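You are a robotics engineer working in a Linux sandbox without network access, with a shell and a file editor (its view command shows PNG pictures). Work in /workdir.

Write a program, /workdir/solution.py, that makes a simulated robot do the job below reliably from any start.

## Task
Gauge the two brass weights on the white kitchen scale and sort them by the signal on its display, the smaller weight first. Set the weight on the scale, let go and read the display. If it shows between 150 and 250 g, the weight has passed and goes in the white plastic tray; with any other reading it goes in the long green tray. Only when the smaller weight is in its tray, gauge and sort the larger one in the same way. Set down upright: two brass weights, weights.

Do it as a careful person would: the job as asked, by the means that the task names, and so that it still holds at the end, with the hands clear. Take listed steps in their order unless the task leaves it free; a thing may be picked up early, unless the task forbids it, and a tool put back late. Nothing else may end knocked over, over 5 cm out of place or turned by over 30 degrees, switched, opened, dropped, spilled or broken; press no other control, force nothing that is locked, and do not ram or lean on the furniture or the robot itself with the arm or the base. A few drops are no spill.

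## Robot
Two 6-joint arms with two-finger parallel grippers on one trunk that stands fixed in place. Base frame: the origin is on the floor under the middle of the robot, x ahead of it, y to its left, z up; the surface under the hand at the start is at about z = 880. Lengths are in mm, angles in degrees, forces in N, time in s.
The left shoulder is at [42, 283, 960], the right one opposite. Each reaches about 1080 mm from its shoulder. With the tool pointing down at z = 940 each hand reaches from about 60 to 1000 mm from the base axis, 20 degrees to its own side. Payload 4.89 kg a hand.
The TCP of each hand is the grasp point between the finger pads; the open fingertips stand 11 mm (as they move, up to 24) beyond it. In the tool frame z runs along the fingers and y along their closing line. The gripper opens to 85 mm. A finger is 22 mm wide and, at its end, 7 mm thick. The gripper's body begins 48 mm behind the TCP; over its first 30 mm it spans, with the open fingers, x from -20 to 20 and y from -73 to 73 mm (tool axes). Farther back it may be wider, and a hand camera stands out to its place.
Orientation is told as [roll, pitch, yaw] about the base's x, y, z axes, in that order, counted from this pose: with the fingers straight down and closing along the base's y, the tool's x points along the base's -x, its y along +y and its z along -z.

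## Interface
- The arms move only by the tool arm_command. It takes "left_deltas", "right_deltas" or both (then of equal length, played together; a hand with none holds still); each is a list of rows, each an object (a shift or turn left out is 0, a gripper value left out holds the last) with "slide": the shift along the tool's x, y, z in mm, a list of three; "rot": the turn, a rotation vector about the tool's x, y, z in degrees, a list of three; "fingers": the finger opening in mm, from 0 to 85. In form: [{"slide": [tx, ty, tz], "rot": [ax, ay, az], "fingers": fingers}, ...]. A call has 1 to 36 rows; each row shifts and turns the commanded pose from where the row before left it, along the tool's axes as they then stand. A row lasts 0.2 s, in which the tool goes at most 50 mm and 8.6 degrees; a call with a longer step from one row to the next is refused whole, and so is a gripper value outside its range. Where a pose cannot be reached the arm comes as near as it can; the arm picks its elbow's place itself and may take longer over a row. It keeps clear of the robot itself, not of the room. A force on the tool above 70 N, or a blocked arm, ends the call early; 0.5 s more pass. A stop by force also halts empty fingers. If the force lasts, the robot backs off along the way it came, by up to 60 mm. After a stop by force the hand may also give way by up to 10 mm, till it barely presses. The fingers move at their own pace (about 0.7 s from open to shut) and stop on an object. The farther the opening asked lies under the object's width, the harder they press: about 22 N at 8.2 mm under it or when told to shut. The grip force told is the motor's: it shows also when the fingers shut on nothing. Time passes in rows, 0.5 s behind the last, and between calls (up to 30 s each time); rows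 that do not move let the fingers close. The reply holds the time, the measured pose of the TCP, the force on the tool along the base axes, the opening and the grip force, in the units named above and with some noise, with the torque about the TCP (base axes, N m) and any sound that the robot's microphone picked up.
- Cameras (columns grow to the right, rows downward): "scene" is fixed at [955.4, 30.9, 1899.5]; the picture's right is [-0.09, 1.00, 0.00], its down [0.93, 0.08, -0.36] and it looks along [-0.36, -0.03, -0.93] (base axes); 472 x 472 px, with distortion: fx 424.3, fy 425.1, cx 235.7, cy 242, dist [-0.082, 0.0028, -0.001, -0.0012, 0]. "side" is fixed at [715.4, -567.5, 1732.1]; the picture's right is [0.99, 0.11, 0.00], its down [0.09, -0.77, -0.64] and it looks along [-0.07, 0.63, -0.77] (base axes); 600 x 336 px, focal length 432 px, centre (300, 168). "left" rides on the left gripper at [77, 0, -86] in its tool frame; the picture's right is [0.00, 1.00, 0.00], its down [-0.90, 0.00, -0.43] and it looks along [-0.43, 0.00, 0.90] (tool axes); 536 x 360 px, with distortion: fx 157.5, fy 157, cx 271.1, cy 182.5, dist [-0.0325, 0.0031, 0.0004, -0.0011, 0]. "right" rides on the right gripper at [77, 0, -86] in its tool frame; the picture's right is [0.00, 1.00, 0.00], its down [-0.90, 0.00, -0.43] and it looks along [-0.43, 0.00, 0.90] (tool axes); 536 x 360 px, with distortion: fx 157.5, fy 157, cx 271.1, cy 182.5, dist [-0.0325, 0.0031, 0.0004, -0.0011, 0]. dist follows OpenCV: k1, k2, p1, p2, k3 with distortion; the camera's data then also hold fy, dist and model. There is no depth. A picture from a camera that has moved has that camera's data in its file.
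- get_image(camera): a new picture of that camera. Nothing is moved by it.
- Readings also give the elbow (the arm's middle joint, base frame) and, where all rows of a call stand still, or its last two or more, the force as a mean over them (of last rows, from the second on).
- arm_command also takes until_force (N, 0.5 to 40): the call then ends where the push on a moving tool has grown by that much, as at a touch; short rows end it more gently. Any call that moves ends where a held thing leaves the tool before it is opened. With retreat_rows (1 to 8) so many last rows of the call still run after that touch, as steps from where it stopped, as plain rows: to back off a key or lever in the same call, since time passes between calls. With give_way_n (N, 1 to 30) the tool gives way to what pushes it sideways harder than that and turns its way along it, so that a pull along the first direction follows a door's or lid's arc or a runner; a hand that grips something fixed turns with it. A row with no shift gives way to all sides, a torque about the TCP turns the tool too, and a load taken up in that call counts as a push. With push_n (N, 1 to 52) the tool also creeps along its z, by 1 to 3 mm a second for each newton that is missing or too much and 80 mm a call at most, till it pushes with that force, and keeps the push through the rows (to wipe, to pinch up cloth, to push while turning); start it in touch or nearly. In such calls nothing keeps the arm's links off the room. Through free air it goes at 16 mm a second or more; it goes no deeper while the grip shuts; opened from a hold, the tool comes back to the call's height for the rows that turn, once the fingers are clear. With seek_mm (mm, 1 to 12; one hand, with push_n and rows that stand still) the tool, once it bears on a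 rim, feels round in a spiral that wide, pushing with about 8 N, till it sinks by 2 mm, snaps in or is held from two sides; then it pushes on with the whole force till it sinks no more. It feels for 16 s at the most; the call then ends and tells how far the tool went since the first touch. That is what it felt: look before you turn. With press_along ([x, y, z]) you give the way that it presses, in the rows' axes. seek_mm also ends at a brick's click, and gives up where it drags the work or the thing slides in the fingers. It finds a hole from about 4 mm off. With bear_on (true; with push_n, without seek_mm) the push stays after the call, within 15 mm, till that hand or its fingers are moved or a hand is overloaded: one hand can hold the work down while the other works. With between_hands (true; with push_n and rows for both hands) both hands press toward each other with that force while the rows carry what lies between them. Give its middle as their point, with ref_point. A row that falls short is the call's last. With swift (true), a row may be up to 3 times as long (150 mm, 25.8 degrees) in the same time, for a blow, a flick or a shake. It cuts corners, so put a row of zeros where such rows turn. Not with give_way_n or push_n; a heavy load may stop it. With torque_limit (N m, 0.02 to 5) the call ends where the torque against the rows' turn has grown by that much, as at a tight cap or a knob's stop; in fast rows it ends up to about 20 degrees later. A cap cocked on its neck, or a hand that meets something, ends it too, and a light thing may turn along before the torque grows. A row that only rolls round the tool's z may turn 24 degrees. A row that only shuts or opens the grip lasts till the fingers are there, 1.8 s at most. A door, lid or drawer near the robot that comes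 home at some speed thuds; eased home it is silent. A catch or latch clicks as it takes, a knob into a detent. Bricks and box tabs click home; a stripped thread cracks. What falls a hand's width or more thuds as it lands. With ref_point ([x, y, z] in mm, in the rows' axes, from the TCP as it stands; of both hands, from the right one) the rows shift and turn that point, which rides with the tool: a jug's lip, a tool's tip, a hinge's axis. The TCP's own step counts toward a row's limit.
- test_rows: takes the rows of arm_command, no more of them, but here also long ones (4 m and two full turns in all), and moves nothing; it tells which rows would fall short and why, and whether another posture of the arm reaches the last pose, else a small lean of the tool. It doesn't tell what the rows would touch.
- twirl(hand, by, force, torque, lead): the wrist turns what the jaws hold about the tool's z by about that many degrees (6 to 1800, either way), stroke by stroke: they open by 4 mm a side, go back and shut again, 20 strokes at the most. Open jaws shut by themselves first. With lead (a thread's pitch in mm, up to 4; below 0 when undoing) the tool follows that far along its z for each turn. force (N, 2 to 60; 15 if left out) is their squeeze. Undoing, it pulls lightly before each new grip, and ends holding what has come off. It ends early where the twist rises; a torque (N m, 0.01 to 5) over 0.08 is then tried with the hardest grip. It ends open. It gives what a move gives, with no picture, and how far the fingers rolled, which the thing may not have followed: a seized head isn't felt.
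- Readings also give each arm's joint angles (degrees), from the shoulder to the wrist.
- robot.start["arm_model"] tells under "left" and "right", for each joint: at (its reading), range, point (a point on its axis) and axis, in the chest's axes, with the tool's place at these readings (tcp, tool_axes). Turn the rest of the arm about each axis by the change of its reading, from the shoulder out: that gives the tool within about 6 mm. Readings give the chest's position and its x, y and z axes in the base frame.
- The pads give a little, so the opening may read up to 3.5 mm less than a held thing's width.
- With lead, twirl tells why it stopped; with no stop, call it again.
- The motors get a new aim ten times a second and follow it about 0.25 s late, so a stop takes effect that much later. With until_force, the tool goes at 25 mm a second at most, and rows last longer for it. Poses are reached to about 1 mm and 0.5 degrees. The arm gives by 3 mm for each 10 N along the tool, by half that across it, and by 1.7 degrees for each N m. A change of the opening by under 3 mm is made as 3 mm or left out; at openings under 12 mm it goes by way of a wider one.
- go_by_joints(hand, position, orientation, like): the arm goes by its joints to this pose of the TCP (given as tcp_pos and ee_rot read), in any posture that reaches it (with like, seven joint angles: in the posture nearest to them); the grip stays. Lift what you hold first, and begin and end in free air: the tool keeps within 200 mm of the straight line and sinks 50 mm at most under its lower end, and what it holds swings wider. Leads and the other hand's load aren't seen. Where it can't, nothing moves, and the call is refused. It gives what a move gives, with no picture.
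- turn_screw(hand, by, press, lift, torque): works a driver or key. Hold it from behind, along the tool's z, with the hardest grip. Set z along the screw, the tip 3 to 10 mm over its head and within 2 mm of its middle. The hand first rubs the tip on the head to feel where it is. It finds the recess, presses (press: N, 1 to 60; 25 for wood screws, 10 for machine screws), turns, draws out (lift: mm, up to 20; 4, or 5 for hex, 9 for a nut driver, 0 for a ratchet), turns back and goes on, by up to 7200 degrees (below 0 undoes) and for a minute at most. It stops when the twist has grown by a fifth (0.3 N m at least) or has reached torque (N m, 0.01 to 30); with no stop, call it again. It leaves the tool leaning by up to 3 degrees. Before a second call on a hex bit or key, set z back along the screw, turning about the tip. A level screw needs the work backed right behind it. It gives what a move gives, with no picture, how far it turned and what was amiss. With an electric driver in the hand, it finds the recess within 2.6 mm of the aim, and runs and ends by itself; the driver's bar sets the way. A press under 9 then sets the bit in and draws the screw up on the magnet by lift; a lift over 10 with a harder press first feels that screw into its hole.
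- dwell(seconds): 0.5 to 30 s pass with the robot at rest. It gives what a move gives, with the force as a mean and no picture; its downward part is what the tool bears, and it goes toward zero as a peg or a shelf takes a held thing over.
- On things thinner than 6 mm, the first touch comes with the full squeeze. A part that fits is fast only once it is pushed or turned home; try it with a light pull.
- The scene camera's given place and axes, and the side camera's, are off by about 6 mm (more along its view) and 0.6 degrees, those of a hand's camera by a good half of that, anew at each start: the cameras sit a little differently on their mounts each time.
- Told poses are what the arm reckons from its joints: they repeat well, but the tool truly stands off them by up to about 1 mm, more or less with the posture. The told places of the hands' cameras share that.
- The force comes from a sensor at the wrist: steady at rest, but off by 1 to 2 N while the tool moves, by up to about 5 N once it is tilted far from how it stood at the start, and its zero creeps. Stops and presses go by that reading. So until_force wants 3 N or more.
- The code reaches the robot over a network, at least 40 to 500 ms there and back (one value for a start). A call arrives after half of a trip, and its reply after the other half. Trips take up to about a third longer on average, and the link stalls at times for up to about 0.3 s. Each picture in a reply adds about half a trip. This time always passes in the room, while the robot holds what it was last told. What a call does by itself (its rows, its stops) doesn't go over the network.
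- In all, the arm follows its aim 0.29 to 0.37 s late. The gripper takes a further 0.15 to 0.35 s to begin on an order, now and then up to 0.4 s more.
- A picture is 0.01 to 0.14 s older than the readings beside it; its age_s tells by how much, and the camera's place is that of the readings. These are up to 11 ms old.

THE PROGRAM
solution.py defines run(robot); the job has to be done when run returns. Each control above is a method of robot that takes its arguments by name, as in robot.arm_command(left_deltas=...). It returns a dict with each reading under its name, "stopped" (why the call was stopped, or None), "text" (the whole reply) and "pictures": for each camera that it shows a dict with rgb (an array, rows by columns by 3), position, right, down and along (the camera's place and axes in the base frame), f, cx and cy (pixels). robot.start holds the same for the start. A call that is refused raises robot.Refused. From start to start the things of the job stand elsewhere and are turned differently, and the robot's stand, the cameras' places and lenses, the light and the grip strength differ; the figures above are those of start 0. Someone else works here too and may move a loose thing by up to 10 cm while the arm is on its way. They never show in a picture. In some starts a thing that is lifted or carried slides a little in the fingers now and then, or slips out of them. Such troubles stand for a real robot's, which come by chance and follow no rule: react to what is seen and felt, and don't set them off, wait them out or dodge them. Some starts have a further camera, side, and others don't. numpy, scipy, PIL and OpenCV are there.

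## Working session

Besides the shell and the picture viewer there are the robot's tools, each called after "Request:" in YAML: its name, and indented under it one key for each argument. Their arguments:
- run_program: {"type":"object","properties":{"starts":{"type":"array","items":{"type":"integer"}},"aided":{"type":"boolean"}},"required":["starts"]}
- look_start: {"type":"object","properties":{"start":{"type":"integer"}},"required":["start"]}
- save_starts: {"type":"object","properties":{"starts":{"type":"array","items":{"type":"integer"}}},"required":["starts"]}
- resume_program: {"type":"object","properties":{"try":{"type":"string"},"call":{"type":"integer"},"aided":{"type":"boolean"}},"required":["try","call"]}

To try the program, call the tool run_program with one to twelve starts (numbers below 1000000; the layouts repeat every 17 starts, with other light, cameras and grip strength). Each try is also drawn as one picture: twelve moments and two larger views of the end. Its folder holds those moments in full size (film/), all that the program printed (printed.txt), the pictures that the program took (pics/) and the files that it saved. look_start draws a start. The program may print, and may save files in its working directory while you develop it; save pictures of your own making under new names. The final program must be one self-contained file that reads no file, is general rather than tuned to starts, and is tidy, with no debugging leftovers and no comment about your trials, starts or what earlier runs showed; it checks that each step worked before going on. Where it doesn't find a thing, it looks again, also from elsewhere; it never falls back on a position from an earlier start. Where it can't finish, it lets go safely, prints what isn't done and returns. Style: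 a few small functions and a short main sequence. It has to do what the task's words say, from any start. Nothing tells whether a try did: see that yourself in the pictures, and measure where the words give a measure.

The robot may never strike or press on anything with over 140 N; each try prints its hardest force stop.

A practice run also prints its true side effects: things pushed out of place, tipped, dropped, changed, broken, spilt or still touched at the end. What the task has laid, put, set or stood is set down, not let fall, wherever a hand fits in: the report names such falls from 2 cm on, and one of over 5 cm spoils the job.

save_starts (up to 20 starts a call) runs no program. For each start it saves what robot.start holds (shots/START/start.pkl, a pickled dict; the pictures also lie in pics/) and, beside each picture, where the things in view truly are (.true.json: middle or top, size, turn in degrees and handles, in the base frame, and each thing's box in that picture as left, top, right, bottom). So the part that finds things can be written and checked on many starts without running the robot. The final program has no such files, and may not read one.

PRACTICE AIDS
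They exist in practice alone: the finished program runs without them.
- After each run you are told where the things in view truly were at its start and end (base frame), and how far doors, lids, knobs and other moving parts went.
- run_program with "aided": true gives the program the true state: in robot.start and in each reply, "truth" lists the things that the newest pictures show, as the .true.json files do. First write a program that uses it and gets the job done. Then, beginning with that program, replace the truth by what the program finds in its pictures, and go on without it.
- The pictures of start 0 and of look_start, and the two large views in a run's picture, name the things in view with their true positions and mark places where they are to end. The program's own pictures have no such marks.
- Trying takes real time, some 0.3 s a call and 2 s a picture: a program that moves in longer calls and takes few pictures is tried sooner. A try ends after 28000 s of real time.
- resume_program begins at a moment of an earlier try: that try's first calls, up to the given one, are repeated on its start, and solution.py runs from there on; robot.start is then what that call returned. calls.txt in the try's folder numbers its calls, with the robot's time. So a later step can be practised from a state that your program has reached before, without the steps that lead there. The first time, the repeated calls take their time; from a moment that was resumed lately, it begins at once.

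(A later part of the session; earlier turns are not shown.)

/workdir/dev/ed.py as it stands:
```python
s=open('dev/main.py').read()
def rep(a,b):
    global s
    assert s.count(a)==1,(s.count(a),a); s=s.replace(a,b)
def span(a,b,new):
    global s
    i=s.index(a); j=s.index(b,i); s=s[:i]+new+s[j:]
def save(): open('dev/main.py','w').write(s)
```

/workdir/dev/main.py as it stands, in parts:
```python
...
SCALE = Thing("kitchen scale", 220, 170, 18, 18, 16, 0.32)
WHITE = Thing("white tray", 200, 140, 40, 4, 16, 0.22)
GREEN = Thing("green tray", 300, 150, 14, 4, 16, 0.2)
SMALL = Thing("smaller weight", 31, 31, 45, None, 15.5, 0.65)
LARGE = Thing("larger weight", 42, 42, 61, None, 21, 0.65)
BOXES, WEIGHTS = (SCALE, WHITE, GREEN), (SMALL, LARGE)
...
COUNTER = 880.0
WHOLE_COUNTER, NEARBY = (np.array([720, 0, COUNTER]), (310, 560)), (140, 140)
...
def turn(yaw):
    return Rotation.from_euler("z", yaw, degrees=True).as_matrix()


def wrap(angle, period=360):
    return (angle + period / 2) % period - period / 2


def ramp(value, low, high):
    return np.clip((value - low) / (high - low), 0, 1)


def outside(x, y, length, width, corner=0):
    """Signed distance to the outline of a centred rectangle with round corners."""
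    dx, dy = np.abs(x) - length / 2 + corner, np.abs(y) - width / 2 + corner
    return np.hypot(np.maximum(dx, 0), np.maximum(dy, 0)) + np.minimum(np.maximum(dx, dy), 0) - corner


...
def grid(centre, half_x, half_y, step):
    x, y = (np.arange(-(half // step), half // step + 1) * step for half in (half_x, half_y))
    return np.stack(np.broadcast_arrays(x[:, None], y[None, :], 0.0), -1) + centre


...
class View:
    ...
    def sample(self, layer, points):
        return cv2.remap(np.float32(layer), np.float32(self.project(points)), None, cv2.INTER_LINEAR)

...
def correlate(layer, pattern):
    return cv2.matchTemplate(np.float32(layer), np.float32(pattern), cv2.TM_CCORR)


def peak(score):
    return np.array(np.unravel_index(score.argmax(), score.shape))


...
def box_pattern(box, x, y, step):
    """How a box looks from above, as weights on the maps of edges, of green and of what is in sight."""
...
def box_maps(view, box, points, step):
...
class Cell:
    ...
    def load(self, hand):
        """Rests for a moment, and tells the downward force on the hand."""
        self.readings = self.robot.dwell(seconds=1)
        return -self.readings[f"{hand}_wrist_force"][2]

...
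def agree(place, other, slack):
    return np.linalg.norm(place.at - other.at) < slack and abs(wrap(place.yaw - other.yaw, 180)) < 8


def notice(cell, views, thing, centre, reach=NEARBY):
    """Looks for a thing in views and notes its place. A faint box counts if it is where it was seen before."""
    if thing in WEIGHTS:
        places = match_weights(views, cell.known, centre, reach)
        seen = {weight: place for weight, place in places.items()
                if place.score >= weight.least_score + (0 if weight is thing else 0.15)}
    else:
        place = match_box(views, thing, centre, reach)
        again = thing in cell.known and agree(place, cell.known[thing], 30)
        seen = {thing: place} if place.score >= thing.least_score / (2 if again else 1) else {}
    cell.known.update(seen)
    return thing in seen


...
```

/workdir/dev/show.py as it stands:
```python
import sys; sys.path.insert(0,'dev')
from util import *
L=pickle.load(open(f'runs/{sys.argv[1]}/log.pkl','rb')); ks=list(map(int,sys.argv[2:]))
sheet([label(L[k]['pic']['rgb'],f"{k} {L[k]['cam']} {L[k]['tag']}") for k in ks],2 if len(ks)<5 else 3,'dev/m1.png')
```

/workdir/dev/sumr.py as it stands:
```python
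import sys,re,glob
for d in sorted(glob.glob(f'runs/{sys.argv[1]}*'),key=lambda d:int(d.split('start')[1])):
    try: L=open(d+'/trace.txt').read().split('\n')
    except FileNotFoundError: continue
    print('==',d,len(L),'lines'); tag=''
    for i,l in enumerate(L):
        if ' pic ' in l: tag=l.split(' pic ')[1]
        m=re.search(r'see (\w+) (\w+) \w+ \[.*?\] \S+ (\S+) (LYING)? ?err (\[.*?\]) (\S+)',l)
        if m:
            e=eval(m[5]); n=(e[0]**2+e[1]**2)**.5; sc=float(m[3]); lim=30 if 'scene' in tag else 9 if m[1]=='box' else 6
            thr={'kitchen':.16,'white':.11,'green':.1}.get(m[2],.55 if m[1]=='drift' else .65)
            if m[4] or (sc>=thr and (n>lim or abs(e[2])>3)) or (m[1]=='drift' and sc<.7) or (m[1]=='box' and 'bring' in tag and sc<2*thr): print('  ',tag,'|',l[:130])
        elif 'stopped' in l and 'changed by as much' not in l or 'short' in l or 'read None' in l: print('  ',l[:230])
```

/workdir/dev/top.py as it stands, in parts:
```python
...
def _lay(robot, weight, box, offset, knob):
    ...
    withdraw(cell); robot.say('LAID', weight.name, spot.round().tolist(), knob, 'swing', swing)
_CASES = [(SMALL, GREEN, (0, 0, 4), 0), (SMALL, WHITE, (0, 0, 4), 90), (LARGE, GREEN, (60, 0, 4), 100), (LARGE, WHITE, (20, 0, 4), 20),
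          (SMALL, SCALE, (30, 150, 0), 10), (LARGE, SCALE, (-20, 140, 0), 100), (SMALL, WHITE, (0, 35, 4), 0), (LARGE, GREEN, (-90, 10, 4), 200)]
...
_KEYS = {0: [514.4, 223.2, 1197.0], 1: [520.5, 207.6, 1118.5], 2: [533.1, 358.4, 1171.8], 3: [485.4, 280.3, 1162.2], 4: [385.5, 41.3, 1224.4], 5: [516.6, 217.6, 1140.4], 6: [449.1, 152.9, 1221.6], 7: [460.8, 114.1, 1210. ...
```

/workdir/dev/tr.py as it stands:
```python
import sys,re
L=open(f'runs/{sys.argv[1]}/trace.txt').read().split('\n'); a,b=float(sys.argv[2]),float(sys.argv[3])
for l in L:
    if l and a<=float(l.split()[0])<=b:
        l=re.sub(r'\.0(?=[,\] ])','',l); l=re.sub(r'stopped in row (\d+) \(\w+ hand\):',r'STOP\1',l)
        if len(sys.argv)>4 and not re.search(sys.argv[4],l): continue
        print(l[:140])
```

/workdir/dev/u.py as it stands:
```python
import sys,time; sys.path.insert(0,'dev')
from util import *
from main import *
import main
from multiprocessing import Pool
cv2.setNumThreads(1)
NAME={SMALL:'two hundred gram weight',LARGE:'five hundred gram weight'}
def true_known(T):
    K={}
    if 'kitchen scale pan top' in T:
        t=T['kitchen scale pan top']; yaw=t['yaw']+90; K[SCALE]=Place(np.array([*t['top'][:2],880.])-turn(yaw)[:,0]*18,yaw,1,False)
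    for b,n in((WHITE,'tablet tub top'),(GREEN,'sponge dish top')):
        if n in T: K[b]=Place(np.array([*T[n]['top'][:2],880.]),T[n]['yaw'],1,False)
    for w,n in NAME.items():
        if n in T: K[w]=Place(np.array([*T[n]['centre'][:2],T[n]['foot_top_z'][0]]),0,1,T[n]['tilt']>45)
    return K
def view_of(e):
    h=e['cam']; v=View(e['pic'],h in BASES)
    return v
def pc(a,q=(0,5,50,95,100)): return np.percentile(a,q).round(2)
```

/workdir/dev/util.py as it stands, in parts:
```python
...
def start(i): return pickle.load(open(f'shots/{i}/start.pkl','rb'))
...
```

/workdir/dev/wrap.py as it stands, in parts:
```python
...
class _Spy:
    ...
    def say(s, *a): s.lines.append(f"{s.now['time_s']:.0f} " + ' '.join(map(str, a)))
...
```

```bash
cd /workdir && python3 dev/sumr.py 018; python3 dev/tr.py 018_start74 0 200 'smaller|STOP.*left the' | head -40; cat > dev/stat.py <<'EOF'
import sys,re,glob,collections,numpy as np
S=collections.defaultdict(list)
for d in [d for p in sys.argv[1:] for d in glob.glob(f'runs/{p}*')]:
    try: L=open(d+'/trace.txt').read().split('\n')
    except FileNotFoundError: continue
    for l in L:
        if ' pic ' in l: tag=l.split()[-1]
        m=re.search(r'see (\w+) (\w+) \w+ \[.*?\] \S+ (\S+) (LYING)? ?err (\[.*?\]) (\S+)',l)
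        if m:
            e=eval(m[5]); n=np.hypot(*e[:2]); S[tag,m[1],m[2],'ok' if n<30 else 'FALSE'].append((float(m[3]),n))
for k in sorted(S):
    a=np.array(S[k]); print(*k,len(a),'score',np.percentile(a[:,0],[0,10,50,100]).round(2),'err',np.percentile(a[:,1],[50,100]).round())
EOF
python3 dev/stat.py 018
```

```text
== runs/018_start4 217 lines
   9 right drift | 46   see drift smaller weight [515.0, -30.0, 880.0] 0 0.16  err [17.0, -17.0, 0.0] False
   32 right find | 188   see weight smaller weight [785.0, -266.0, 880.0] 65 0.11 LYING err [220.0, -400.0, -4.0] False
   41 right find | 238   see weight smaller weight [917.0, -320.0, 884.0] -165 0.31 LYING err [352.0, -454.0, 0.0] False
== runs/018_start27 209 lines
   24 right find | 147   see weight smaller weight [608.0, -464.0, 880.0] 45 0.13 LYING err [22.0, -634.0, -4.0] False
== runs/018_start33 202 lines
   20 left bring | 120   see box white tray [782.0, 220.0, 880.0] 17.5 0.21  err [-0.0, -1.0, 0.0] 0.5
   24 right find | 151   see weight smaller weight [437.0, -413.0, 880.0] -85 0.40 LYING err [-344.0, -630.0, -4.0] False
== runs/018_start39 210 lines
   31 right gauge | 192   see weight smaller weight [444.0, 33.0, 880.0] -85 0.44 LYING err [-208.0, -204.0, -4.0] False
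== runs/018_start72 223 lines
   36 right bring | 210   see box green tray [872.0, -192.0, 880.0] 87.5 0.27  err [-2.0, -10.0, 0.0] -2.5
   39 scene overview | 236   see weight larger weight [873.0, -160.0, 884.0] 135 0.73 LYING err [1.0, 26.0, 0.0] False
   39 scene overview | 236   see weight larger weight [873.0, -160.0, 884.0] 135 0.73 LYING err [1.0, 26.0, 0.0] False
== runs/018_start74 310 lines
   62 arm right 6 [569.0, 105.9, 973.4] [0.0, 0.1, 76.0] F [-0.8, 0.4, -0.8] w 0.0 30.0 stopped in row 5 (right hand): the held thing left the tool; the commanded pose is now the measured one
   82 arm right 6 [568.7, 105.7, 966.5] [-0.1, 0.0, 75.8] F [-0.8, 0.2, 0.0] w 0.0 30.1 stopped in row 5 (right hand): the held thing left the tool; the commanded pose is now the measured one
4   see weight smaller weight [562, 103, 880] 0 0.76  err [-6, -4, 0] False
4   see weight smaller weight [562, 103, 880] 0 0.76  err [-6, -4, 0] False
22   see weight smaller weight [562, 103, 880] 0 0.76  err [-6, -4, 0] False
22   see weight smaller weight [562, 103, 880] 0 0.76  err [-6, -4, 0] False
50   see weight smaller weight [569, 107, 880] 0 0.89  err [1, 0, 0] False
56   see drift smaller weight [569, 106, 880] 0 0.87  err [1, -1, 0] False
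59   see drift smaller weight [568, 106, 880] 0 0.87  err [0, -1, 0] False
62 arm right 6 [569, 105.9, 973.4] [0, 0.1, 76] F [-0.8, 0.4, -0.8] w 0 30 STOP5 the held thing left the tool; the commanded pose is now the
70   see weight smaller weight [568, 106, 880] 0 0.87  err [1, -1, 0] False
76   see drift smaller weight [568, 106, 880] 0 0.87  err [1, -1, 0] False
79   see drift smaller weight [568, 106, 880] 0 0.87  err [1, -1, 0] False
82 arm right 6 [568.7, 105.7, 966.5] [-0.1, 0, 75.8] F [-0.8, 0.2, 0] w 0 30.1 STOP5 the held thing left the tool; the commanded pose is now
90   see weight smaller weight [570, 107, 880] 0 0.88  err [1, -0, 0] False
95   see drift smaller weight [570, 107, 880] 0 0.84  err [1, -0, 0] False
98   see drift smaller weight [570, 107, 880] 0 0.86  err [1, -0, 0] False
124   see weight smaller weight [683, -150, 898] 0 0.89  err [0, -1, 0] False
129   see weight smaller weight [609, -137, 898] 0 0.95  err [3, -2, 0] False
134   see weight smaller weight [592, -132, 898] 0 0.89  err [0, 0, 0] False
140   see drift smaller weight [592, -133, 898] 0 0.92  err [0, -1, 0] False
143   see drift smaller weight [591, -133, 898] 0 0.94  err [-1, -1, 0] False
167   see weight smaller weight [687, -146, 898] 0 0.89  err [0, -1, 0] False
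171   see weight smaller weight [686, -146, 898] 0 0.94  err [-1, -1, 0] False
176   see weight smaller weight [687, -146, 898] 0 0.93  err [0, -1, 0] False
187   see weight smaller weight [686, -144, 898] 0 0.90  err [-1, 1, 0] False
194   see drift smaller weight [686, -142, 898] 0 0.92  err [-1, 3, 0] False
199   see drift smaller weight [686, -142, 898] 0 0.83  err [-1, 3, 0] False
bring box green ok 6 score [0.22 0.24 0.28 0.35] err [ 6. 10.]
bring box kitchen ok 13 score [0.39 0.43 0.56 0.58] err [0. 3.]
bring box white ok 6 score [0.21 0.22 0.27 0.33] err [3. 6.]
clues box white ok 1 score [0.34 0.34 0.34 0.34] err [4. 4.]
drift drift larger ok 24 score [0.75 0.81 0.93 0.97] err [1. 3.]
drift drift smaller ok 31 score [0.16 0.83 0.9  0.96] err [ 1. 24.]
find box green ok 14 score [0.39 0.41 0.44 0.51] err [6. 6.]
find box kitchen ok 39 score [0.18 0.33 0.52 0.58] err [2. 5.]
find box white ok 20 score [0.18 0.2  0.26 0.41] err [6. 8.]
find weight larger FALSE 4 score [0.12 0.17 0.31 0.36] err [343. 588.]
find weight larger ok 27 score [0.77 0.8  0.88 0.93] err [1. 4.]
find weight smaller FALSE 5 score [0.11 0.12 0.3  0.4 ] err [574. 718.]
find weight smaller ok 30 score [0.8  0.85 0.89 0.92] err [1. 2.]
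gauge box kitchen ok 25 score [0.45 0.47 0.55 0.62] err [0. 2.]
gauge weight larger ok 16 score [0.86 0.87 0.92 0.96] err [0. 5.]
gauge weight smaller FALSE 1 score [0.44 0.44 0.44 0.44] err [291. 291.]
gauge weight smaller ok 13 score [0.86 0.88 0.93 0.95] err [1. 4.]
overview box green ok 13 score [0.22 0.22 0.47 0.59] err [ 6. 24.]
overview box kitchen ok 13 score [0.42 0.43 0.55 0.57] err [10. 21.]
overview box white FALSE 3 score [0.06 0.06 0.06 0.06] err [418. 418.]
overview box white ok 10 score [0.36 0.37 0.52 0.66] err [12. 20.]
overview weight larger ok 26 score [0.71 0.73 0.84 0.89] err [11. 26.]
overview weight smaller ok 26 score [0.76 0.76 0.88 0.92] err [10. 21.]
```

```bash
cd /workdir && nproc && cat > dev/t_false.py <<'EOF'
import sys; sys.path.insert(0,'dev')
from u import *
import glob,collections
def both(views, box, centre, reach, true, step=2.5):
    size = np.hypot(box.length, box.width) / 2 + 20
    points = grid([*centre[:2], COUNTER + box.height], reach[0] + size, reach[1] + size, step)
    maps = np.mean([box_maps(view, box, points, step) for view in views], 0)
    patch = grid(np.zeros(3), size, size, step); h=len(patch)//2; P=points[h:-h,h:-h]; d=np.linalg.norm((P-true.at)[...,:2],axis=-1)
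    t,f=0,(0,)
    for yaw in np.arange(-180 if box is SCALE else 0, 180, 5):
        local = patch @ turn(yaw)
        score = sum(map(correlate, maps, box_pattern(box, local[..., 0], local[..., 1], step)))
        near=(d<25)&(abs(wrap(yaw-true.yaw,360 if box is SCALE else 180))<8)
        if near.any(): t=max(t,score[near].max())
        sc=np.where(near,-1,score); k=tuple(peak(sc)); f=max(f,(sc.max(),round(d[k]),yaw))
    return t,f
def job(d):
    L=pickle.load(open(d+'/log.pkl','rb')); out=[]; i=0
    while i<len(L):
        e=L[i]; K=true_known(e['truth'])
        if e['tag']=='find' and i+1<len(L):
            vs=[view_of(e),view_of(L[i+1])]; i+=1; c=np.array(e['now'][e['cam']+'_tcp_pos'])
            for b in BOXES:
                if b in K: out.append(('pair',b.name,d[5:],i,*both(vs,b,c,NEARBY,K[b])))
        elif e['tag']=='clues':
            for b in BOXES:
                if b in K: out.append(('clue',b.name,d[5:],i,*both([view_of(e)],b,*WHOLE_COUNTER,K[b])))
        i+=1
    return out
with Pool() as P: R=sum(P.map(job,sorted(glob.glob('runs/018_*'))),[])
G=collections.defaultdict(list)
for r in R: G[r[:2]].append(r)
for k,v in G.items():
    t=[r[4] for r in v if r[4]>0]; print(k,len(v),'true',pc(t),'false',pc([r[5][0] for r in v]))
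    for r in sorted(v,key=lambda r:-r[5][0])[:3]: print('    ',r[2:4],round(float(r[4]),2),np.round(r[5],2))
EOF
time python3 dev/t_false.py; python3 dev/show.py 018_start74 0 4
```

```text
2
('pair', 'kitchen scale') 75 true [0.25 0.36 0.47 0.61 0.62] false [0.   0.   0.12 0.27 0.32]
     ('018_start74', 35) 0.58 [   0.32  170.   -180.  ]
     ('018_start33', 2) 0.57 [   0.32  170.   -180.  ]
     ('018_start33', 17) 0.57 [   0.3  170.  -180. ]
('pair', 'white tray') 75 true [0.19 0.21 0.33 0.52 0.54] false [0.   0.   0.   0.09 0.12]
     ('018_start72', 8) 0.34 [ 0.12 40.   75.  ]
     ('018_start27', 4) 0.52 [1.10e-01 1.42e+02 5.50e+01]
     ('018_start27', 22) 0.54 [1.10e-01 1.42e+02 5.50e+01]
('pair', 'green tray') 75 true [0.31 0.31 0.37 0.43 0.43] false [0.   0.   0.   0.18 0.26]
     ('018_start39', 38) 0.43 [  0.26  27.   160.  ]
     ('018_start39', 6) 0.39 [  0.26  25.   160.  ]
     ('018_start33', 38) 0.4 [ 0.21  9.   90.  ]Traceback (most recent call last):
  File "/workdir/dev/t_false.py", line 34, in <module>
    t=[r[4] for r in v if r[4]>0]; print(k,len(v),'true',pc(t),'false',pc([r[5][0] for r in v]))
                                                         ~~^^^
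  File "/workdir/dev/u.py", line 20, in pc
    def pc(a,q=(0,5,50,95,100)): return np.percentile(a,q).round(2)
                                        ~~~~~~~~~~~~~^^^^^
    return _quantile_unchecked(
        a, q, axis, out, overwrite_input, method, keepdims, weights)
    return _ureduce(a,
                    func=_quantile_ureduce_func,
    ...<5 lines>...
                    overwrite_input=overwrite_input,
                    method=method)
    r = func(a, **kwargs)
    result = _quantile(arr,
                       quantiles=q,
    ...<2 lines>...
                       out=out,
                       weights=wgt)
    slices_having_nans = np.isnan(arr[-1, ...])
                                  ~~~^^^^^^^^^
IndexError: index -1 is out of bounds for axis 0 with size 0

real	0m39.407s
user	1m12.559s
sys	0m0.244s
```

View /workdir/dev/m1.png

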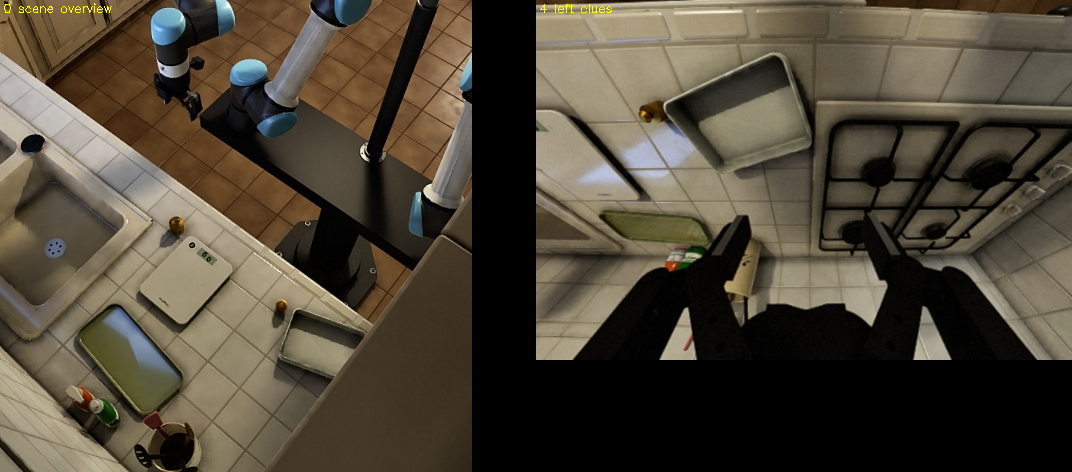

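```bash
cd /workdir && sed -i "s/t=\[r\[4\] for r in v if r\[4\]>0\]/t=[r[4] for r in v if r[4]>0] or [0]/; s/glob.glob('runs\/018_\*')/glob.glob('runs\/01[5-8]_*')/; s/if e\['tag'\]=='find' and i+1<len(L):/if False:/" dev/t_false.py && time python3 dev/t_false.py
```

```text
('clue', 'kitchen scale') 12 true [0.17 0.19 0.36 0.55 0.55] false [0.14 0.15 0.19 0.31 0.36]
     ('016_start5', 9) 0.55 [   0.36  175.   -180.  ]
     ('016_start5', 8) 0.54 [   0.27  175.   -180.  ]
     ('016_start5', 10) 0.0 [ 2.10e-01  2.20e+02 -1.45e+02]
('clue', 'white tray') 12 true [0.   0.05 0.2  0.38 0.4 ] false [0.09 0.1  0.14 0.2  0.2 ]
     ('016_start5', 6) 0.36 [ 0.2 25.  95. ]
     ('016_start5', 7) 0.4 [  0.2 190.   95. ]
     ('016_start5', 8) 0.34 [ 0.17 38.   95.  ]
('clue', 'green tray') 12 true [0.17 0.18 0.28 0.44 0.45] false [0.2  0.2  0.27 0.38 0.39]
     ('016_start5', 12) 0.45 [  0.39  26.   155.  ]
     ('016_start5', 11) 0.36 [  0.38  30.   155.  ]
     ('016_start5', 10) 0.29 [  0.36  30.   155.  ]
real	0m13.867s
user	0m18.068s
sys	0m0.715s
```

```bash
cd /workdir && python3 - <<'EOF'
import sys; sys.path.insert(0,'dev')
from ed import *
rep("agree(place, cell.known[thing], 30)","agree(place, cell.known[thing], 45)")
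save()
s=open('dev/top.py').read()
i=s.index('_CASES = '); j=s.index('_KEYS = ')
s=s[:i]+'''_LAY = {3: (SMALL, WHITE, (0, 40, 4), 95), 5: (SMALL, WHITE, (55, -25, 4), 45), 0: (LARGE, GREEN, (-60, 35, 4), 85), 9: (LARGE, SCALE, (-20, -125, 0), 10)}
_READ = {1: {200: 120, 500: 250}, 6: {200: 251, 500: 500}, 7: {200: 150, 500: 200}}
_SHIFT = {12: {WHITE: (60, -60, 0), SCALE: (0, 0, 0)}, 15: {GREEN: (-50, 70, 0), WHITE: (0, 75, 0)}}
_run0, _rd0, _pick0 = _run, read_display, pick
def _run(robot):
    global read_display, pick
    key = np.array(robot.start['left_tcp_pos']); k = min(_KEYS, key=lambda k: np.linalg.norm(key - _KEYS[k]))
    if k in _LAY and robot.start['time_s'] < 1: _lay(robot, *_LAY[k])
    if k in _READ: read_display = lambda *a: _READ[k].get(_rd0(*a))
    if k in _SHIFT:
        def pick(cell, hold):
            r = _pick0(cell, hold)
            if cell.known[hold.weight].at[2] > 890:
                b = WHITE if hold.weight is SMALL else GREEN
                if b in _SHIFT[k]: cell.known[b] = cell.known[b]._replace(at=cell.known[b].at + _SHIFT[k].pop(b)); robot.say('SHIFTED', b.name)
            return r
    robot.start = robot.now; _run0(robot)
'''+s[j:]
open('dev/top.py','w').write(s)
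EOF
cat dev/main.py dev/wrap.py dev/top.py > solution.py && python3 -c "import solution" && echo ok
```

```text
ok
```

Request:
run_program:
  starts: [1,6,7,12,15]
  aided: true

```text
start 1: the program ran to its end; ended at 296 s after 171 calls; force stops 0; side effects: none; picture: runs/019_start1/film.png
truly, at the start (base frame, mm): two hundred gram weight middle [579.0, 167.0, 903.0], turned 14.0 degrees; kitchen scale pan top [688.0, -146.0, 898.0], turned -90.0 degrees; tablet tub top [754.0, 234.0, 884.0], turned 35.0 degrees; five hundred gram weight middle [558.0, -280.0, 911.0], turned -6.0 degrees; sponge dish top [925.0, -106.0, 884.0], turned -90.0 degrees; kitchen scale tare button middle [584.0, -201.0, 899.0], slid to -0.0 (shut 0.0, open 2.0); tablet tub middle [754.0, 234.0, 900.0], turned 35.0 degrees; kitchen scale middle [670.0, -146.0, 889.0], turned -90.0 degrees
truly, at the end (base frame, mm): two hundred gram weight middle [929.0, -104.0, 907.0], turned -1.0 degrees; kitchen scale pan top [688.0, -146.0, 898.0], turned -90.0 degrees; tablet tub top [754.0, 234.0, 884.0], turned 35.0 degrees; five hundred gram weight middle [750.0, 233.0, 915.0], turned 26.0 degrees; sponge dish top [925.0, -106.0, 884.0], turned -90.0 degrees; kitchen scale tare button middle [584.0, -201.0, 899.0], slid to -0.0 (shut 0.0, open 2.0); dishwasher power button middle [426.0, 276.0, 795.0], slid to -0.0 (shut 0.0, open 3.0)
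truly, parts that move: kitchen scale tare button slides from 0 (shut) to 2 (open) mm: -0 at the start, -0 to -0 on the way, -0 at the end; soap dispenser pump slides from 0 (shut) to 13 (open) mm: -0 at the start, -0 to -0 on the way, -0 at the end; dishwasher start button slides from 0 (shut) to 3 (open) mm: -0 at the start, -0 to -0 on the way, -0 at the end; dishwasher power button slides from 0 (shut) to 3 (open) mm: -0 at the start, -0 to -0 on the way, -0 at the end
The smaller weight read 120 g and stands in the green tray.
The larger weight read 250 g and stands in the white tray.

start 6: the program ran to its end; ended at 268 s after 163 calls; force stops 0; side effects: none; picture: runs/019_start6/film.png
truly, at the start (base frame, mm): two hundred gram weight middle [568.0, 107.0, 903.0], turned -173.0 degrees; kitchen scale pan top [688.0, -145.0, 898.0], turned -90.0 degrees; tablet tub top [586.0, 256.0, 884.0], turned -72.0 degrees; five hundred gram weight middle [567.0, -275.0, 911.0], turned 125.0 degrees; sponge dish top [927.0, -115.0, 884.0], turned 83.0 degrees; kitchen scale tare button middle [584.0, -200.0, 899.0], slid to -0.0 (shut 0.0, open 2.0); kitchen scale middle [670.0, -145.0, 889.0], turned -90.0 degrees; tablet tub middle [586.0, 256.0, 900.0], turned -72.0 degrees; dishwasher power button middle [426.0, 276.0, 795.0], slid to -0.0 (shut 0.0, open 3.0)
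truly, at the end (base frame, mm): two hundred gram weight middle [931.0, -117.0, 907.0], turned 132.0 degrees; kitchen scale pan top [688.0, -145.0, 898.0], turned -90.0 degrees; tablet tub top [586.0, 256.0, 884.0], turned -72.0 degrees; five hundred gram weight middle [896.0, -155.0, 915.0], turned 115.0 degrees; sponge dish top [927.0, -115.0, 884.0], turned 83.0 degrees; tablet tub middle [586.0, 256.0, 900.0], turned -72.0 degrees; dishwasher power button middle [426.0, 276.0, 795.0], slid to -0.0 (shut 0.0, open 3.0); kitchen scale tare button middle [584.0, -200.0, 899.0], slid to -0.0 (shut 0.0, open 2.0)
truly, parts that move: kitchen scale tare button slides from 0 (shut) to 2 (open) mm: -0 at the start, -0 to -0 on the way, -0 at the end; dishwasher power button slides from 0 (shut) to 3 (open) mm: -0 at the start, -0 to -0 on the way, -0 at the end; soap dispenser pump slides from 0 (shut) to 13 (open) mm: -0 at the start, -0 to -0 on the way, -0 at the end; dishwasher door turns from 0 (shut) to 89 (open) degrees: -0 at the start, -0 to -0 on the way, -0 at the end; dishwasher start button slides from 0 (shut) to 3 (open) mm: -0 at the start, -0 to -0 on the way, -0 at the end
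The smaller weight read 251 g and stands in the green tray.
The larger weight read 500 g and stands in the green tray.

start 7: the program ran to its end; ended at 272 s after 150 calls; force stops 0; side effects: none; picture: runs/019_start7/film.png
truly, at the start (base frame, mm): two hundred gram weight middle [607.0, -57.0, 903.0], turned -177.0 degrees; kitchen scale pan top [688.0, -175.0, 898.0], turned -90.0 degrees; tablet tub top [705.0, 276.0, 884.0], turned -180.0 degrees; five hundred gram weight middle [568.0, -305.0, 911.0], turned 53.0 degrees; sponge dish top [936.0, -191.0, 884.0], turned 94.0 degrees; kitchen scale tare button middle [584.0, -230.0, 899.0], slid to -0.0 (shut 0.0, open 2.0); kitchen scale middle [670.0, -175.0, 889.0], turned -90.0 degrees; tablet tub middle [705.0, 276.0, 900.0], turned -180.0 degrees
truly, at the end (base frame, mm): two hundred gram weight middle [703.0, 272.0, 907.0], turned 134.0 degrees; kitchen scale pan top [688.0, -175.0, 898.0], turned -90.0 degrees; tablet tub top [705.0, 276.0, 884.0], turned -179.0 degrees; five hundred gram weight middle [643.0, 273.0, 915.0], turned 68.0 degrees; sponge dish top [936.0, -191.0, 884.0], turned 94.0 degrees; kitchen scale tare button middle [584.0, -230.0, 899.0], slid to -0.0 (shut 0.0, open 2.0); dishwasher power button middle [426.0, 276.0, 795.0], slid to -0.0 (shut 0.0, open 3.0); tablet tub middle [705.0, 276.0, 900.0], turned -179.0 degrees; kitchen scale middle [670.0, -175.0, 889.0], turned -90.0 degrees
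truly, parts that move: kitchen scale tare button slides from 0 (shut) to 2 (open) mm: -0 at the start, -0 to -0 on the way, -0 at the end; soap dispenser pump slides from 0 (shut) to 13 (open) mm: -0 at the start, -0 to -0 on the way, -0 at the end; dishwasher power button slides from 0 (shut) to 3 (open) mm: -0 at the start, -0 to -0 on the way, -0 at the end
The smaller weight read 150 g and stands in the white tray.
The larger weight read 200 g and stands in the white tray.

start 12: the program ran to its end; ended at 251 s after 167 calls; force stops 0; side effects: none; picture: runs/019_start12/film.png
truly, at the start (base frame, mm): two hundred gram weight middle [617.0, 10.0, 903.0], turned 14.0 degrees; kitchen scale pan top [738.0, -159.0, 898.0], turned -90.0 degrees; tablet tub top [829.0, 176.0, 884.0], turned 177.0 degrees; five hundred gram weight middle [620.0, -359.0, 911.0], turned -90.0 degrees; sponge dish top [975.0, -119.0, 884.0], turned -90.0 degrees; kitchen scale tare button middle [634.0, -214.0, 899.0], slid to -0.0 (shut 0.0, open 2.0); kitchen scale middle [720.0, -159.0, 889.0], turned -90.0 degrees; dishwasher start button middle [476.0, -34.0, 795.0], slid to -0.0 (shut 0.0, open 3.0); tablet tub middle [829.0, 176.0, 900.0], turned 177.0 degrees; dishwasher power button middle [476.0, 326.0, 795.0], slid to -0.0 (shut 0.0, open 3.0)
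truly, at the end (base frame, mm): two hundred gram weight middle [826.0, 172.0, 907.0], turned 15.0 degrees; kitchen scale pan top [738.0, -159.0, 898.0], turned -90.0 degrees; tablet tub top [829.0, 176.0, 884.0], turned 177.0 degrees; five hundred gram weight middle [978.0, -114.0, 915.0], turned -96.0 degrees; sponge dish top [975.0, -119.0, 884.0], turned -90.0 degrees; dishwasher power button middle [476.0, 326.0, 795.0], slid to -0.0 (shut 0.0, open 3.0); kitchen scale tare button middle [634.0, -214.0, 899.0], slid to -0.0 (shut 0.0, open 2.0)
truly, parts that move: kitchen scale tare button slides from 0 (shut) to 2 (open) mm: -0 at the start, -0 to -0 on the way, -0 at the end; dishwasher start button slides from 0 (shut) to 3 (open) mm: -0 at the start, -0 to -0 on the way, -0 at the end; dishwasher power button slides from 0 (shut) to 3 (open) mm: -0 at the start, -0 to -0 on the way, -0 at the end; soap dispenser pump slides from 0 (shut) to 13 (open) mm: -0 at the start, -0 to -0 on the way, -0 at the end
The smaller weight read 200 g and stands in the white tray.
Setback: the larger weight is no longer where it was.
The larger weight read 500 g and stands in the green tray.

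start 15: the program ran to its end; ended at 243 s after 152 calls; force stops 0; side effects: none; picture: runs/019_start15/film.png
truly, at the start (base frame, mm): two hundred gram weight middle [605.0, -1.0, 903.0], turned -77.0 degrees; kitchen scale pan top [688.0, -198.0, 898.0], turned -90.0 degrees; tablet tub top [734.0, 23.0, 884.0], turned 99.0 degrees; five hundred gram weight middle [570.0, -398.0, 911.0], turned -90.0 degrees; sponge dish top [918.0, -193.0, 884.0], turned -86.0 degrees; kitchen scale tare button middle [584.0, -253.0, 899.0], slid to -0.0 (shut 0.0, open 2.0); tablet tub middle [734.0, 23.0, 900.0], turned 99.0 degrees; kitchen scale middle [670.0, -198.0, 889.0], turned -90.0 degrees; sponge dish middle [918.0, -193.0, 887.0], turned -86.0 degrees; tasting spoon middle [985.0, 105.0, 1027.0], turned 160.0 degrees
truly, at the end (base frame, mm): two hundred gram weight middle [731.0, 78.0, 907.0], turned -89.0 degrees; kitchen scale pan top [688.0, -198.0, 898.0], turned -90.0 degrees; tablet tub top [734.0, 23.0, 884.0], turned 99.0 degrees; five hundred gram weight middle [912.0, -185.0, 915.0], turned -82.0 degrees; sponge dish top [918.0, -193.0, 884.0], turned -86.0 degrees; kitchen scale tare button middle [584.0, -253.0, 899.0], slid to -0.0 (shut 0.0, open 2.0); dishwasher power button middle [426.0, 276.0, 795.0], slid to -0.0 (shut 0.0, open 3.0); kitchen scale middle [670.0, -198.0, 889.0], turned -90.0 degrees
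truly, parts that move: kitchen scale tare button slides from 0 (shut) to 2 (open) mm: -0 at the start, -0 to -0 on the way, -0 at the end; soap dispenser pump slides from 0 (shut) to 13 (open) mm: -0 at the start, -0 to -0 on the way, -0 at the end; dishwasher power button slides from 0 (shut) to 3 (open) mm: -0 at the start, -0 to -0 on the way, -0 at the end
The smaller weight read 200 g and stands in the white tray.
The larger weight read 500 g and stands in the green tray.
```

```bash
cd /workdir && for k in 12 15; do grep -A26 SHIFTED runs/019_start$k/trace.txt | grep "SHIFT\|see box\|stopped" | cut -c1-150; done; python3 dev/sumr.py 019 | grep -v "0\.[1-5][0-9] *\(LYING\)\? err \[-\?[0-9]\{3\}" | cut -c1-170; python3 dev/stat.py 019 | grep -v FALSE
```

```text
105 SHIFTED white tray
111   see box white tray [822.0, 172.0, 880.0] 177.5 0.26  err [-6.0, -4.0, 0.0] 0.5
115   see box white tray [828.0, 175.0, 880.0] 177.5 0.31  err [-2.0, -1.0, 0.0] 0.5
126 arm left 36 [821.7, 172.8, 914.9] [0.1, -12.2, -15.0] F [0.3, 1.0, 1.0] w 30.4 27.3 stopped in row 36 (left hand): the force on the tool changed b
136   see box white tray [828.0, 172.0, 880.0] 177.5 0.28  err [-2.0, -4.0, 0.0] 0.5
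104 SHIFTED white tray
109   see box white tray [768.0, 2.0, 880.0] 10.0 0.10  err [34.0, -20.0, 0.0] -89.0
111   see box white tray [732.0, 22.0, 880.0] 97.5 0.11  err [-2.0, -0.0, 0.0] -1.5
113   see box white tray [732.0, 22.0, 880.0] 100.0 0.21  err [-2.0, -0.0, 0.0] 1.0
113   see box white tray [732.0, 22.0, 880.0] 100.0 0.22  err [-2.0, -0.0, 0.0] 1.0
125 arm right 36 [730.7, 78.2, 914.1] [0.0, 0.1, 30.3] F [-0.4, -1.2, -0.3] w 30.4 32.9 stopped in row 35 (right hand): the force on the tool changed 
142   see box white tray [730.0, 22.0, 880.0] 100.0 0.20  err [-4.0, -0.0, 0.0] 1.0
211 SHIFTED green tray
215   see box green tray [910.0, -185.0, 880.0] 95.0 0.31  err [-8.0, 8.0, 0.0] 1.0
218   see box green tray [912.0, -195.0, 880.0] 92.5 0.37  err [-6.0, -2.0, 0.0] -1.5
227 arm right 27 [909.3, -185.4, 914.8] [0.0, -10.4, 14.7] F [-0.6, -0.7, -5.6] w 41.2 32.3 stopped in row 27 (right hand): the force on the tool chan
238   see box green tray [912.0, -195.0, 880.0] 92.5 0.45  err [-6.0, -2.0, 0.0] -1.5
243   see box kitchen scale [678.0, -195.0, 880.0] 0.0 0.44  err [8.0, 3.0, 0.0] 0.0
243   see box white tray [738.0, 25.0, 880.0] 100.0 0.55  err [4.0, 2.0, 0.0] 1.0
== runs/019_start1 242 lines
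== runs/019_start6 231 lines
   39 scene overview | 237   see weight larger weight [887.0, -139.0, 884.0] 135 0.76 LYING err [-9.0, 16.0, 0.0] False
   39 scene overview | 237   see weight larger weight [887.0, -139.0, 884.0] 135 0.76 LYING err [-9.0, 16.0, 0.0] False
== runs/019_start7 212 lines
   24 right find | 158   see weight smaller weight [657.0, -418.0, 880.0] 45 0.21 LYING err [-46.0, -690.0, -4.0] False
== runs/019_start12 232 lines
   26 right drift | 150   see drift larger weight [609.0, -334.0, 880.0] 0 0.51  err [0.0, -29.0, 0.0] False
   40 right bring | 218   see box green tray [968.0, -130.0, 880.0] 90.0 0.39  err [-8.0, -11.0, 0.0] 0.0
== runs/019_start15 216 lines
   20 right bring | 109   see box white tray [768.0, 2.0, 880.0] 10.0 0.10  err [34.0, -20.0, 0.0] -89.0
   21 right bring | 111   see box white tray [732.0, 22.0, 880.0] 97.5 0.11  err [-2.0, -0.0, 0.0] -1.5
   22 right bring | 113   see box white tray [732.0, 22.0, 880.0] 100.0 0.21  err [-2.0, -0.0, 0.0] 1.0
   39 right bring | 215   see box green tray [910.0, -185.0, 880.0] 95.0 0.31  err [-8.0, 8.0, 0.0] 1.0
bring box green ok 8 score [0.31 0.34 0.38 0.42] err [ 6. 14.]
bring box kitchen ok 11 score [0.47 0.49 0.55 0.59] err [1. 2.]
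bring box white ok 8 score [0.11 0.18 0.26 0.31] err [3. 7.]
drift drift larger ok 21 score [0.51 0.77 0.93 0.96] err [ 2. 29.]
drift drift smaller ok 22 score [0.78 0.86 0.91 0.95] err [2. 4.]
find box green ok 14 score [0.38 0.39 0.41 0.5 ] err [4. 9.]
find box kitchen ok 32 score [0.24 0.46 0.52 0.58] err [1. 3.]
find box white ok 13 score [0.14 0.2  0.24 0.42] err [4. 7.]
find weight larger ok 24 score [0.78 0.8  0.87 0.93] err [1. 3.]
find weight smaller ok 25 score [0.72 0.8  0.89 0.91] err [1. 2.]
gauge box kitchen ok 21 score [0.51 0.51 0.55 0.58] err [0. 1.]
gauge weight larger ok 17 score [0.86 0.88 0.91 0.96] err [1. 4.]
gauge weight smaller ok 11 score [0.81 0.89 0.92 0.94] err [1. 3.]
overview box green ok 10 score [0.45 0.48 0.54 0.56] err [13. 16.]
overview box kitchen ok 10 score [0.43 0.44 0.48 0.52] err [ 6. 12.]
overview box white ok 10 score [0.38 0.4  0.56 0.69] err [ 6. 11.]
overview weight larger ok 20 score [0.76 0.76 0.86 0.92] err [10. 18.]
overview weight smaller ok 18 score [0.78 0.79 0.88 0.91] err [9. 9.]
```

```bash
cd /workdir && grep -B1 "see box white" runs/019_start15/trace.txt | cut -c1-120 | head -24; grep -h "see box white" runs/019_*/trace.txt | awk '$10<0.2' | head; python3 dev/show.py 019_start15 3 4 20 22
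```

```text
4   see box kitchen scale [678.0, -195.0, 880.0] 0.0 0.43  err [8.0, 3.0, 0.0] 0.0
4   see box white tray [738.0, 25.0, 880.0] 100.0 0.49  err [4.0, 2.0, 0.0] 1.0
--
27 pic 4 left find
27   see box white tray [728.0, 20.0, 880.0] 100.0 0.14  err [-6.0, -3.0, 0.0] 1.0
--
44 pic 8 right find
44   see box white tray [728.0, 22.0, 880.0] 100.0 0.23  err [-6.0, -0.0, 0.0] 1.0
--
109 pic 20 right bring
109   see box white tray [768.0, 2.0, 880.0] 10.0 0.10  err [34.0, -20.0, 0.0] -89.0
--
111 pic 21 right bring
111   see box white tray [732.0, 22.0, 880.0] 97.5 0.11  err [-2.0, -0.0, 0.0] -1.5
--
113 pic 22 right bring
113   see box white tray [732.0, 22.0, 880.0] 100.0 0.21  err [-2.0, -0.0, 0.0] 1.0
113 pic 23 right bring
113   see box white tray [732.0, 22.0, 880.0] 100.0 0.22  err [-2.0, -0.0, 0.0] 1.0
--
142 pic 25 left find
142   see box white tray [730.0, 22.0, 880.0] 100.0 0.20  err [-4.0, -0.0, 0.0] 1.0
--
243   see box kitchen scale [678.0, -195.0, 880.0] 0.0 0.44  err [8.0, 3.0, 0.0] 0.0
27   see box white tray [728.0, 20.0, 880.0] 100.0 0.14  err [-6.0, -3.0, 0.0] 1.0
109   see box white tray [768.0, 2.0, 880.0] 10.0 0.10  err [34.0, -20.0, 0.0] -89.0
111   see box white tray [732.0, 22.0, 880.0] 97.5 0.11  err [-2.0, -0.0, 0.0] -1.5
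```

View /workdir/dev/m1.png

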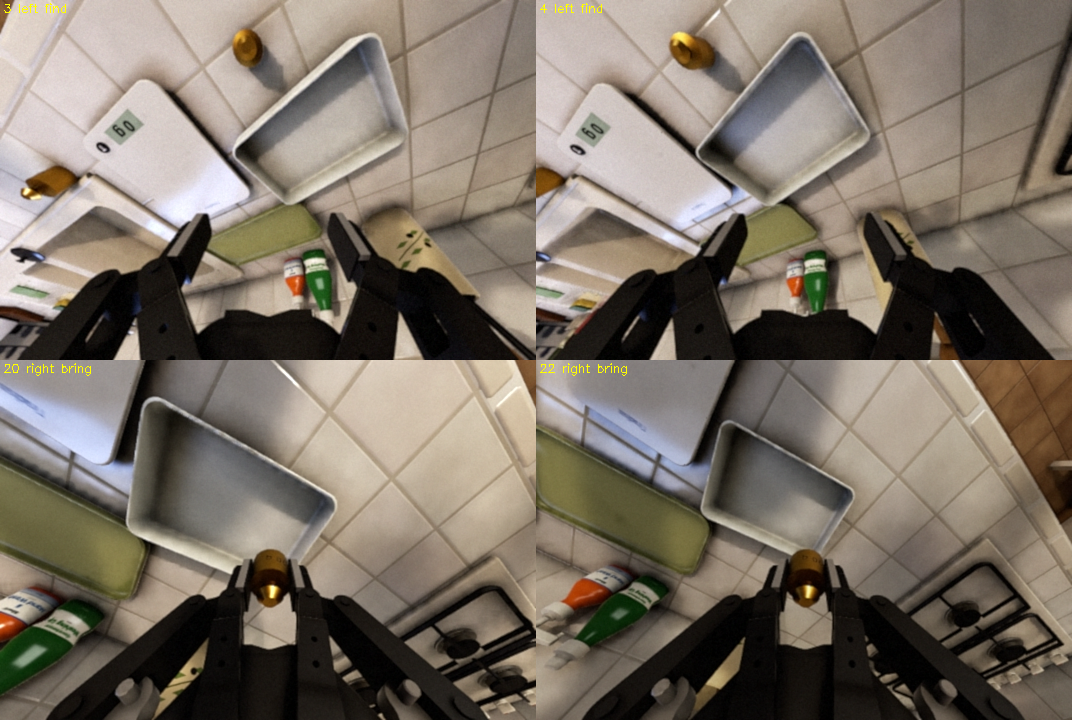

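```bash
cd /workdir && cat dev/util.py | head -40; cat > dev/t_tub.py <<'EOF'
import sys; sys.path.insert(0,'dev')
from u import *
import glob,itertools
D=[]
for d in sorted(glob.glob('runs/01[2389]_*')):
    L=pickle.load(open(d+'/log.pkl','rb')); n=0
    for i,e in enumerate(L):
        K=true_known(e['truth'])
        if WHITE not in K: continue
        if e['cam']=='scene':
            if i==0: D.append(('scene',d[5:],i,e,K[WHITE]))
        elif e['tag'] in('find','bring') and np.linalg.norm((np.array(e['now'][e['cam']+'_tcp_pos'])-K[WHITE].at)[:2])<90 and (e['tag']=='bring' or n<2):
            n+=e['tag']=='find'; D.append((e['tag'],d[5:],i,e,K[WHITE]))
V=[view_of(r[3]) for r in D]
def ev(par):
    inner,outer,wo,faint,close,step,blur=par; box=WHITE; out=[]
    size=np.hypot(200,140)/2+20; patch=grid(np.zeros(3),size,size,step); pats={}
    for yaw in np.arange(0,180,5.):
        loc=patch@turn(yaw); rim=outside(loc[...,0],loc[...,1],200,140,16)
        f=lambda d: ramp(d,step/2,-step/2); ed=lambda d: f(d)/np.hypot(*np.gradient(f(d))).sum()
        pats[yaw]=np.float32(((1.35-wo)*ed(rim+inner)-wo*ed(rim-outer)))
    for r,v in zip(D,V):
        t=r[4]; pts=grid([*t.at[:2],920],110+size,110+size,step)
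        seen=cv2.erode(v.sample(v.clear,pts),np.ones((3,3))); light=v.sample(v.light,pts)
        if close: light=cv2.morphologyEx(light,cv2.MORPH_CLOSE,np.ones((close,close)))
        sl=np.array(np.gradient(cv2.GaussianBlur(light,(0,0),blur),step)); sl=sl/np.sqrt((sl**2).sum(0)+faint**2)*seen
        m=np.gradient(sl[0],axis=0)+np.gradient(sl[1],axis=1); h=len(patch)//2; dist=np.linalg.norm((pts[h:-h,h:-h]-t.at)[...,:2],axis=-1)
        loc=patch@turn(t.yaw); rim=outside(loc[...,0],loc[...,1],200,140,16); f=lambda d: ramp(d,step/2,-step/2); ed=lambda d: f(d)/np.hypot(*np.gradient(f(d))).sum()
        near=dist<(30 if r[0]=='scene' else 15)
        tr=max(correlate(m,pats[y])[near].max() for y in pats if abs(wrap(y-t.yaw,180))<6)
        fa=max(np.where((dist<35)&(abs(wrap(y-t.yaw,180))<12),-1,correlate(m,pats[y])).max() for y in pats)
        out.append((r[0],tr,fa))
    s=''
    for k in('scene','find','bring'):
        a=np.array([o[1:] for o in out if o[0]==k]); s+=f" | {k} T {pc(a[:,0],(0,10,50))} F {pc(a[:,1],(50,100))}"
    return f'{par}{s}'
print(len(D))
P0=[(6,2,.35,.025,3,2.5,.7),(5,1,.35,.025,3,2.5,.7),(4,0,.35,.025,3,2.5,.7),(5,1,.55,.025,3,2.5,.7),(5,1,.35,.012,3,2.5,.7),(6,2,.35,.012,3,2.5,.7),(5,1,.35,.025,0,2.5,.7),(5,1,.35,.012,3,2.5,1.0)]
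with Pool() as P:
    for l in P.imap(ev,eval(sys.argv[1]) if len(sys.argv)>1 else P0): print(l)
EOF
time python3 dev/t_tub.py
```

```text
import json,cv2,numpy as np,pickle
def load(stem):
    p=json.load(open(stem+'.json'))
    for k in('position','right','down','along','dist'):
        if k in p: p[k]=np.array(p[k],float)
    p['rgb']=cv2.imread(stem+'.png')[:,:,::-1].copy(); return p
def project(p,X):
    d=np.asarray(X,float)-p['position']; z=np.maximum(d@p['along'],1e-3); x=d@p['right']/z; y=d@p['down']/z
    k1,k2,p1,p2,k3=p.get('dist',np.zeros(5)); r=x*x+y*y; g=1+r*(k1+r*(k2+r*k3))
    return np.stack([p['cx']+p['f']*(x*g+2*p1*x*y+p2*(r+2*x*x)),p['cy']+p.get('fy',p['f'])*(y*g+p1*(r+2*y*y)+2*p2*x*y)],-1)
def rect(p,o,u,v,w,h,res):
    a=(np.arange(int(w/res))+.5)*res-w/2; b=(np.arange(int(h/res))+.5)*res-h/2
    X=np.array(o,float)+a[None,:,None]*np.array(u,float)+b[:,None,None]*np.array(v,float)
    m=project(p,X).astype(np.float32); return cv2.remap(p['rgb'],m[...,0],m[...,1],cv2.INTER_CUBIC)
def truth(i):
    T={}
    for c in('scene','left','right','side'):
        try: t=json.load(open(f'shots/{i}/pics/000_{c}.true.json'))['things']
        except FileNotFoundError: continue
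        for a in t: T[a['name']+('' if 'centre' in a else ' top')]=a
    return T
def start(i): return pickle.load(open(f'shots/{i}/start.pkl','rb'))
import glob
def logs(pattern='runs/006_start*'):
    for d in sorted(glob.glob(pattern)):
        try: L=pickle.load(open(d+'/log.pkl','rb'))
        except FileNotFoundError: continue
        for k,e in enumerate(L): e['id']=f"{d.split('/')[-1]}:{k}"; yield e
def shots(cams=('scene',),ids=None):
    for i in ids or sorted(int(p.split('/')[1]) for p in glob.glob('shots/*')):
        s=start(i);T=truth(i)
        for c in cams:
            if c in s['pictures']: yield dict(id=f'{i}:{c}',cam=c,pic=s['pictures'][c],truth=T,tag='start',now=s)
def sheet(ims,cols,path):
    H=max(i.shape[0] for i in ims);W=max(i.shape[1] for i in ims)
    o=np.zeros(((len(ims)+cols-1)//cols*H,cols*W,3),np.uint8)
    for k,im in enumerate(ims):
        r,c=divmod(k,cols);o[r*H:r*H+im.shape[0],c*W:c*W+im.shape[1]]=im if im.ndim==3 else im[...,None]
    cv2.imwrite(path,o[:,:,::-1])
def label(im,t):
105
(6, 2, 0.35, 0.025, 3, 2.5, 0.7) | scene T [0.44 0.75 0.88] F [0.53 0.61] | find T [0.4  0.64 0.78] F [0.46 0.64] | bring T [0.38 0.47 0.56] F [0.41 0.51]
(5, 1, 0.35, 0.025, 3, 2.5, 0.7) | scene T [0.41 0.67 0.8 ] F [0.48 0.55] | find T [0.33 0.49 0.71] F [0.44 0.57] | bring T [0.32 0.41 0.5 ] F [0.39 0.47]
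(4, 0, 0.35, 0.025, 3, 2.5, 0.7) | scene T [0.33 0.51 0.63] F [0.4  0.46] | find T [0.21 0.32 0.61] F [0.38 0.52] | bring T [0.27 0.3  0.43] F [0.34 0.43]
(5, 1, 0.55, 0.025, 3, 2.5, 0.7) | scene T [0.37 0.62 0.76] F [0.44 0.56] | find T [0.37 0.5  0.67] F [0.41 0.53] | bring T [0.32 0.39 0.45] F [0.34 0.46]
(5, 1, 0.35, 0.012, 3, 2.5, 0.7) | scene T [0.41 0.77 0.9 ] F [0.55 0.6 ] | find T [0.35 0.55 0.81] F [0.49 0.65] | bring T [0.35 0.45 0.55] F [0.42 0.54]
(6, 2, 0.35, 0.012, 3, 2.5, 0.7) | scene T [0.44 0.83 1.  ] F [0.59 0.68] | find T [0.43 0.71 0.89] F [0.55 0.73] | bring T [0.41 0.49 0.61] F [0.43 0.6 ]
(5, 1, 0.35, 0.025, 0, 2.5, 0.7) | scene T [0.44 0.71 0.81] F [0.49 0.56] | find T [0.35 0.45 0.7 ] F [0.44 0.57] | bring T [0.35 0.4  0.49] F [0.39 0.46]
(5, 1, 0.35, 0.012, 3, 2.5, 1.0) | scene T [0.36 0.73 0.87] F [0.54 0.59] | find T [0.41 0.57 0.79] F [0.5  0.65] | bring T [0.33 0.41 0.52] F [0.38 0.51]
real	0m26.850s
user	0m49.053s
sys	0m0.836s
```

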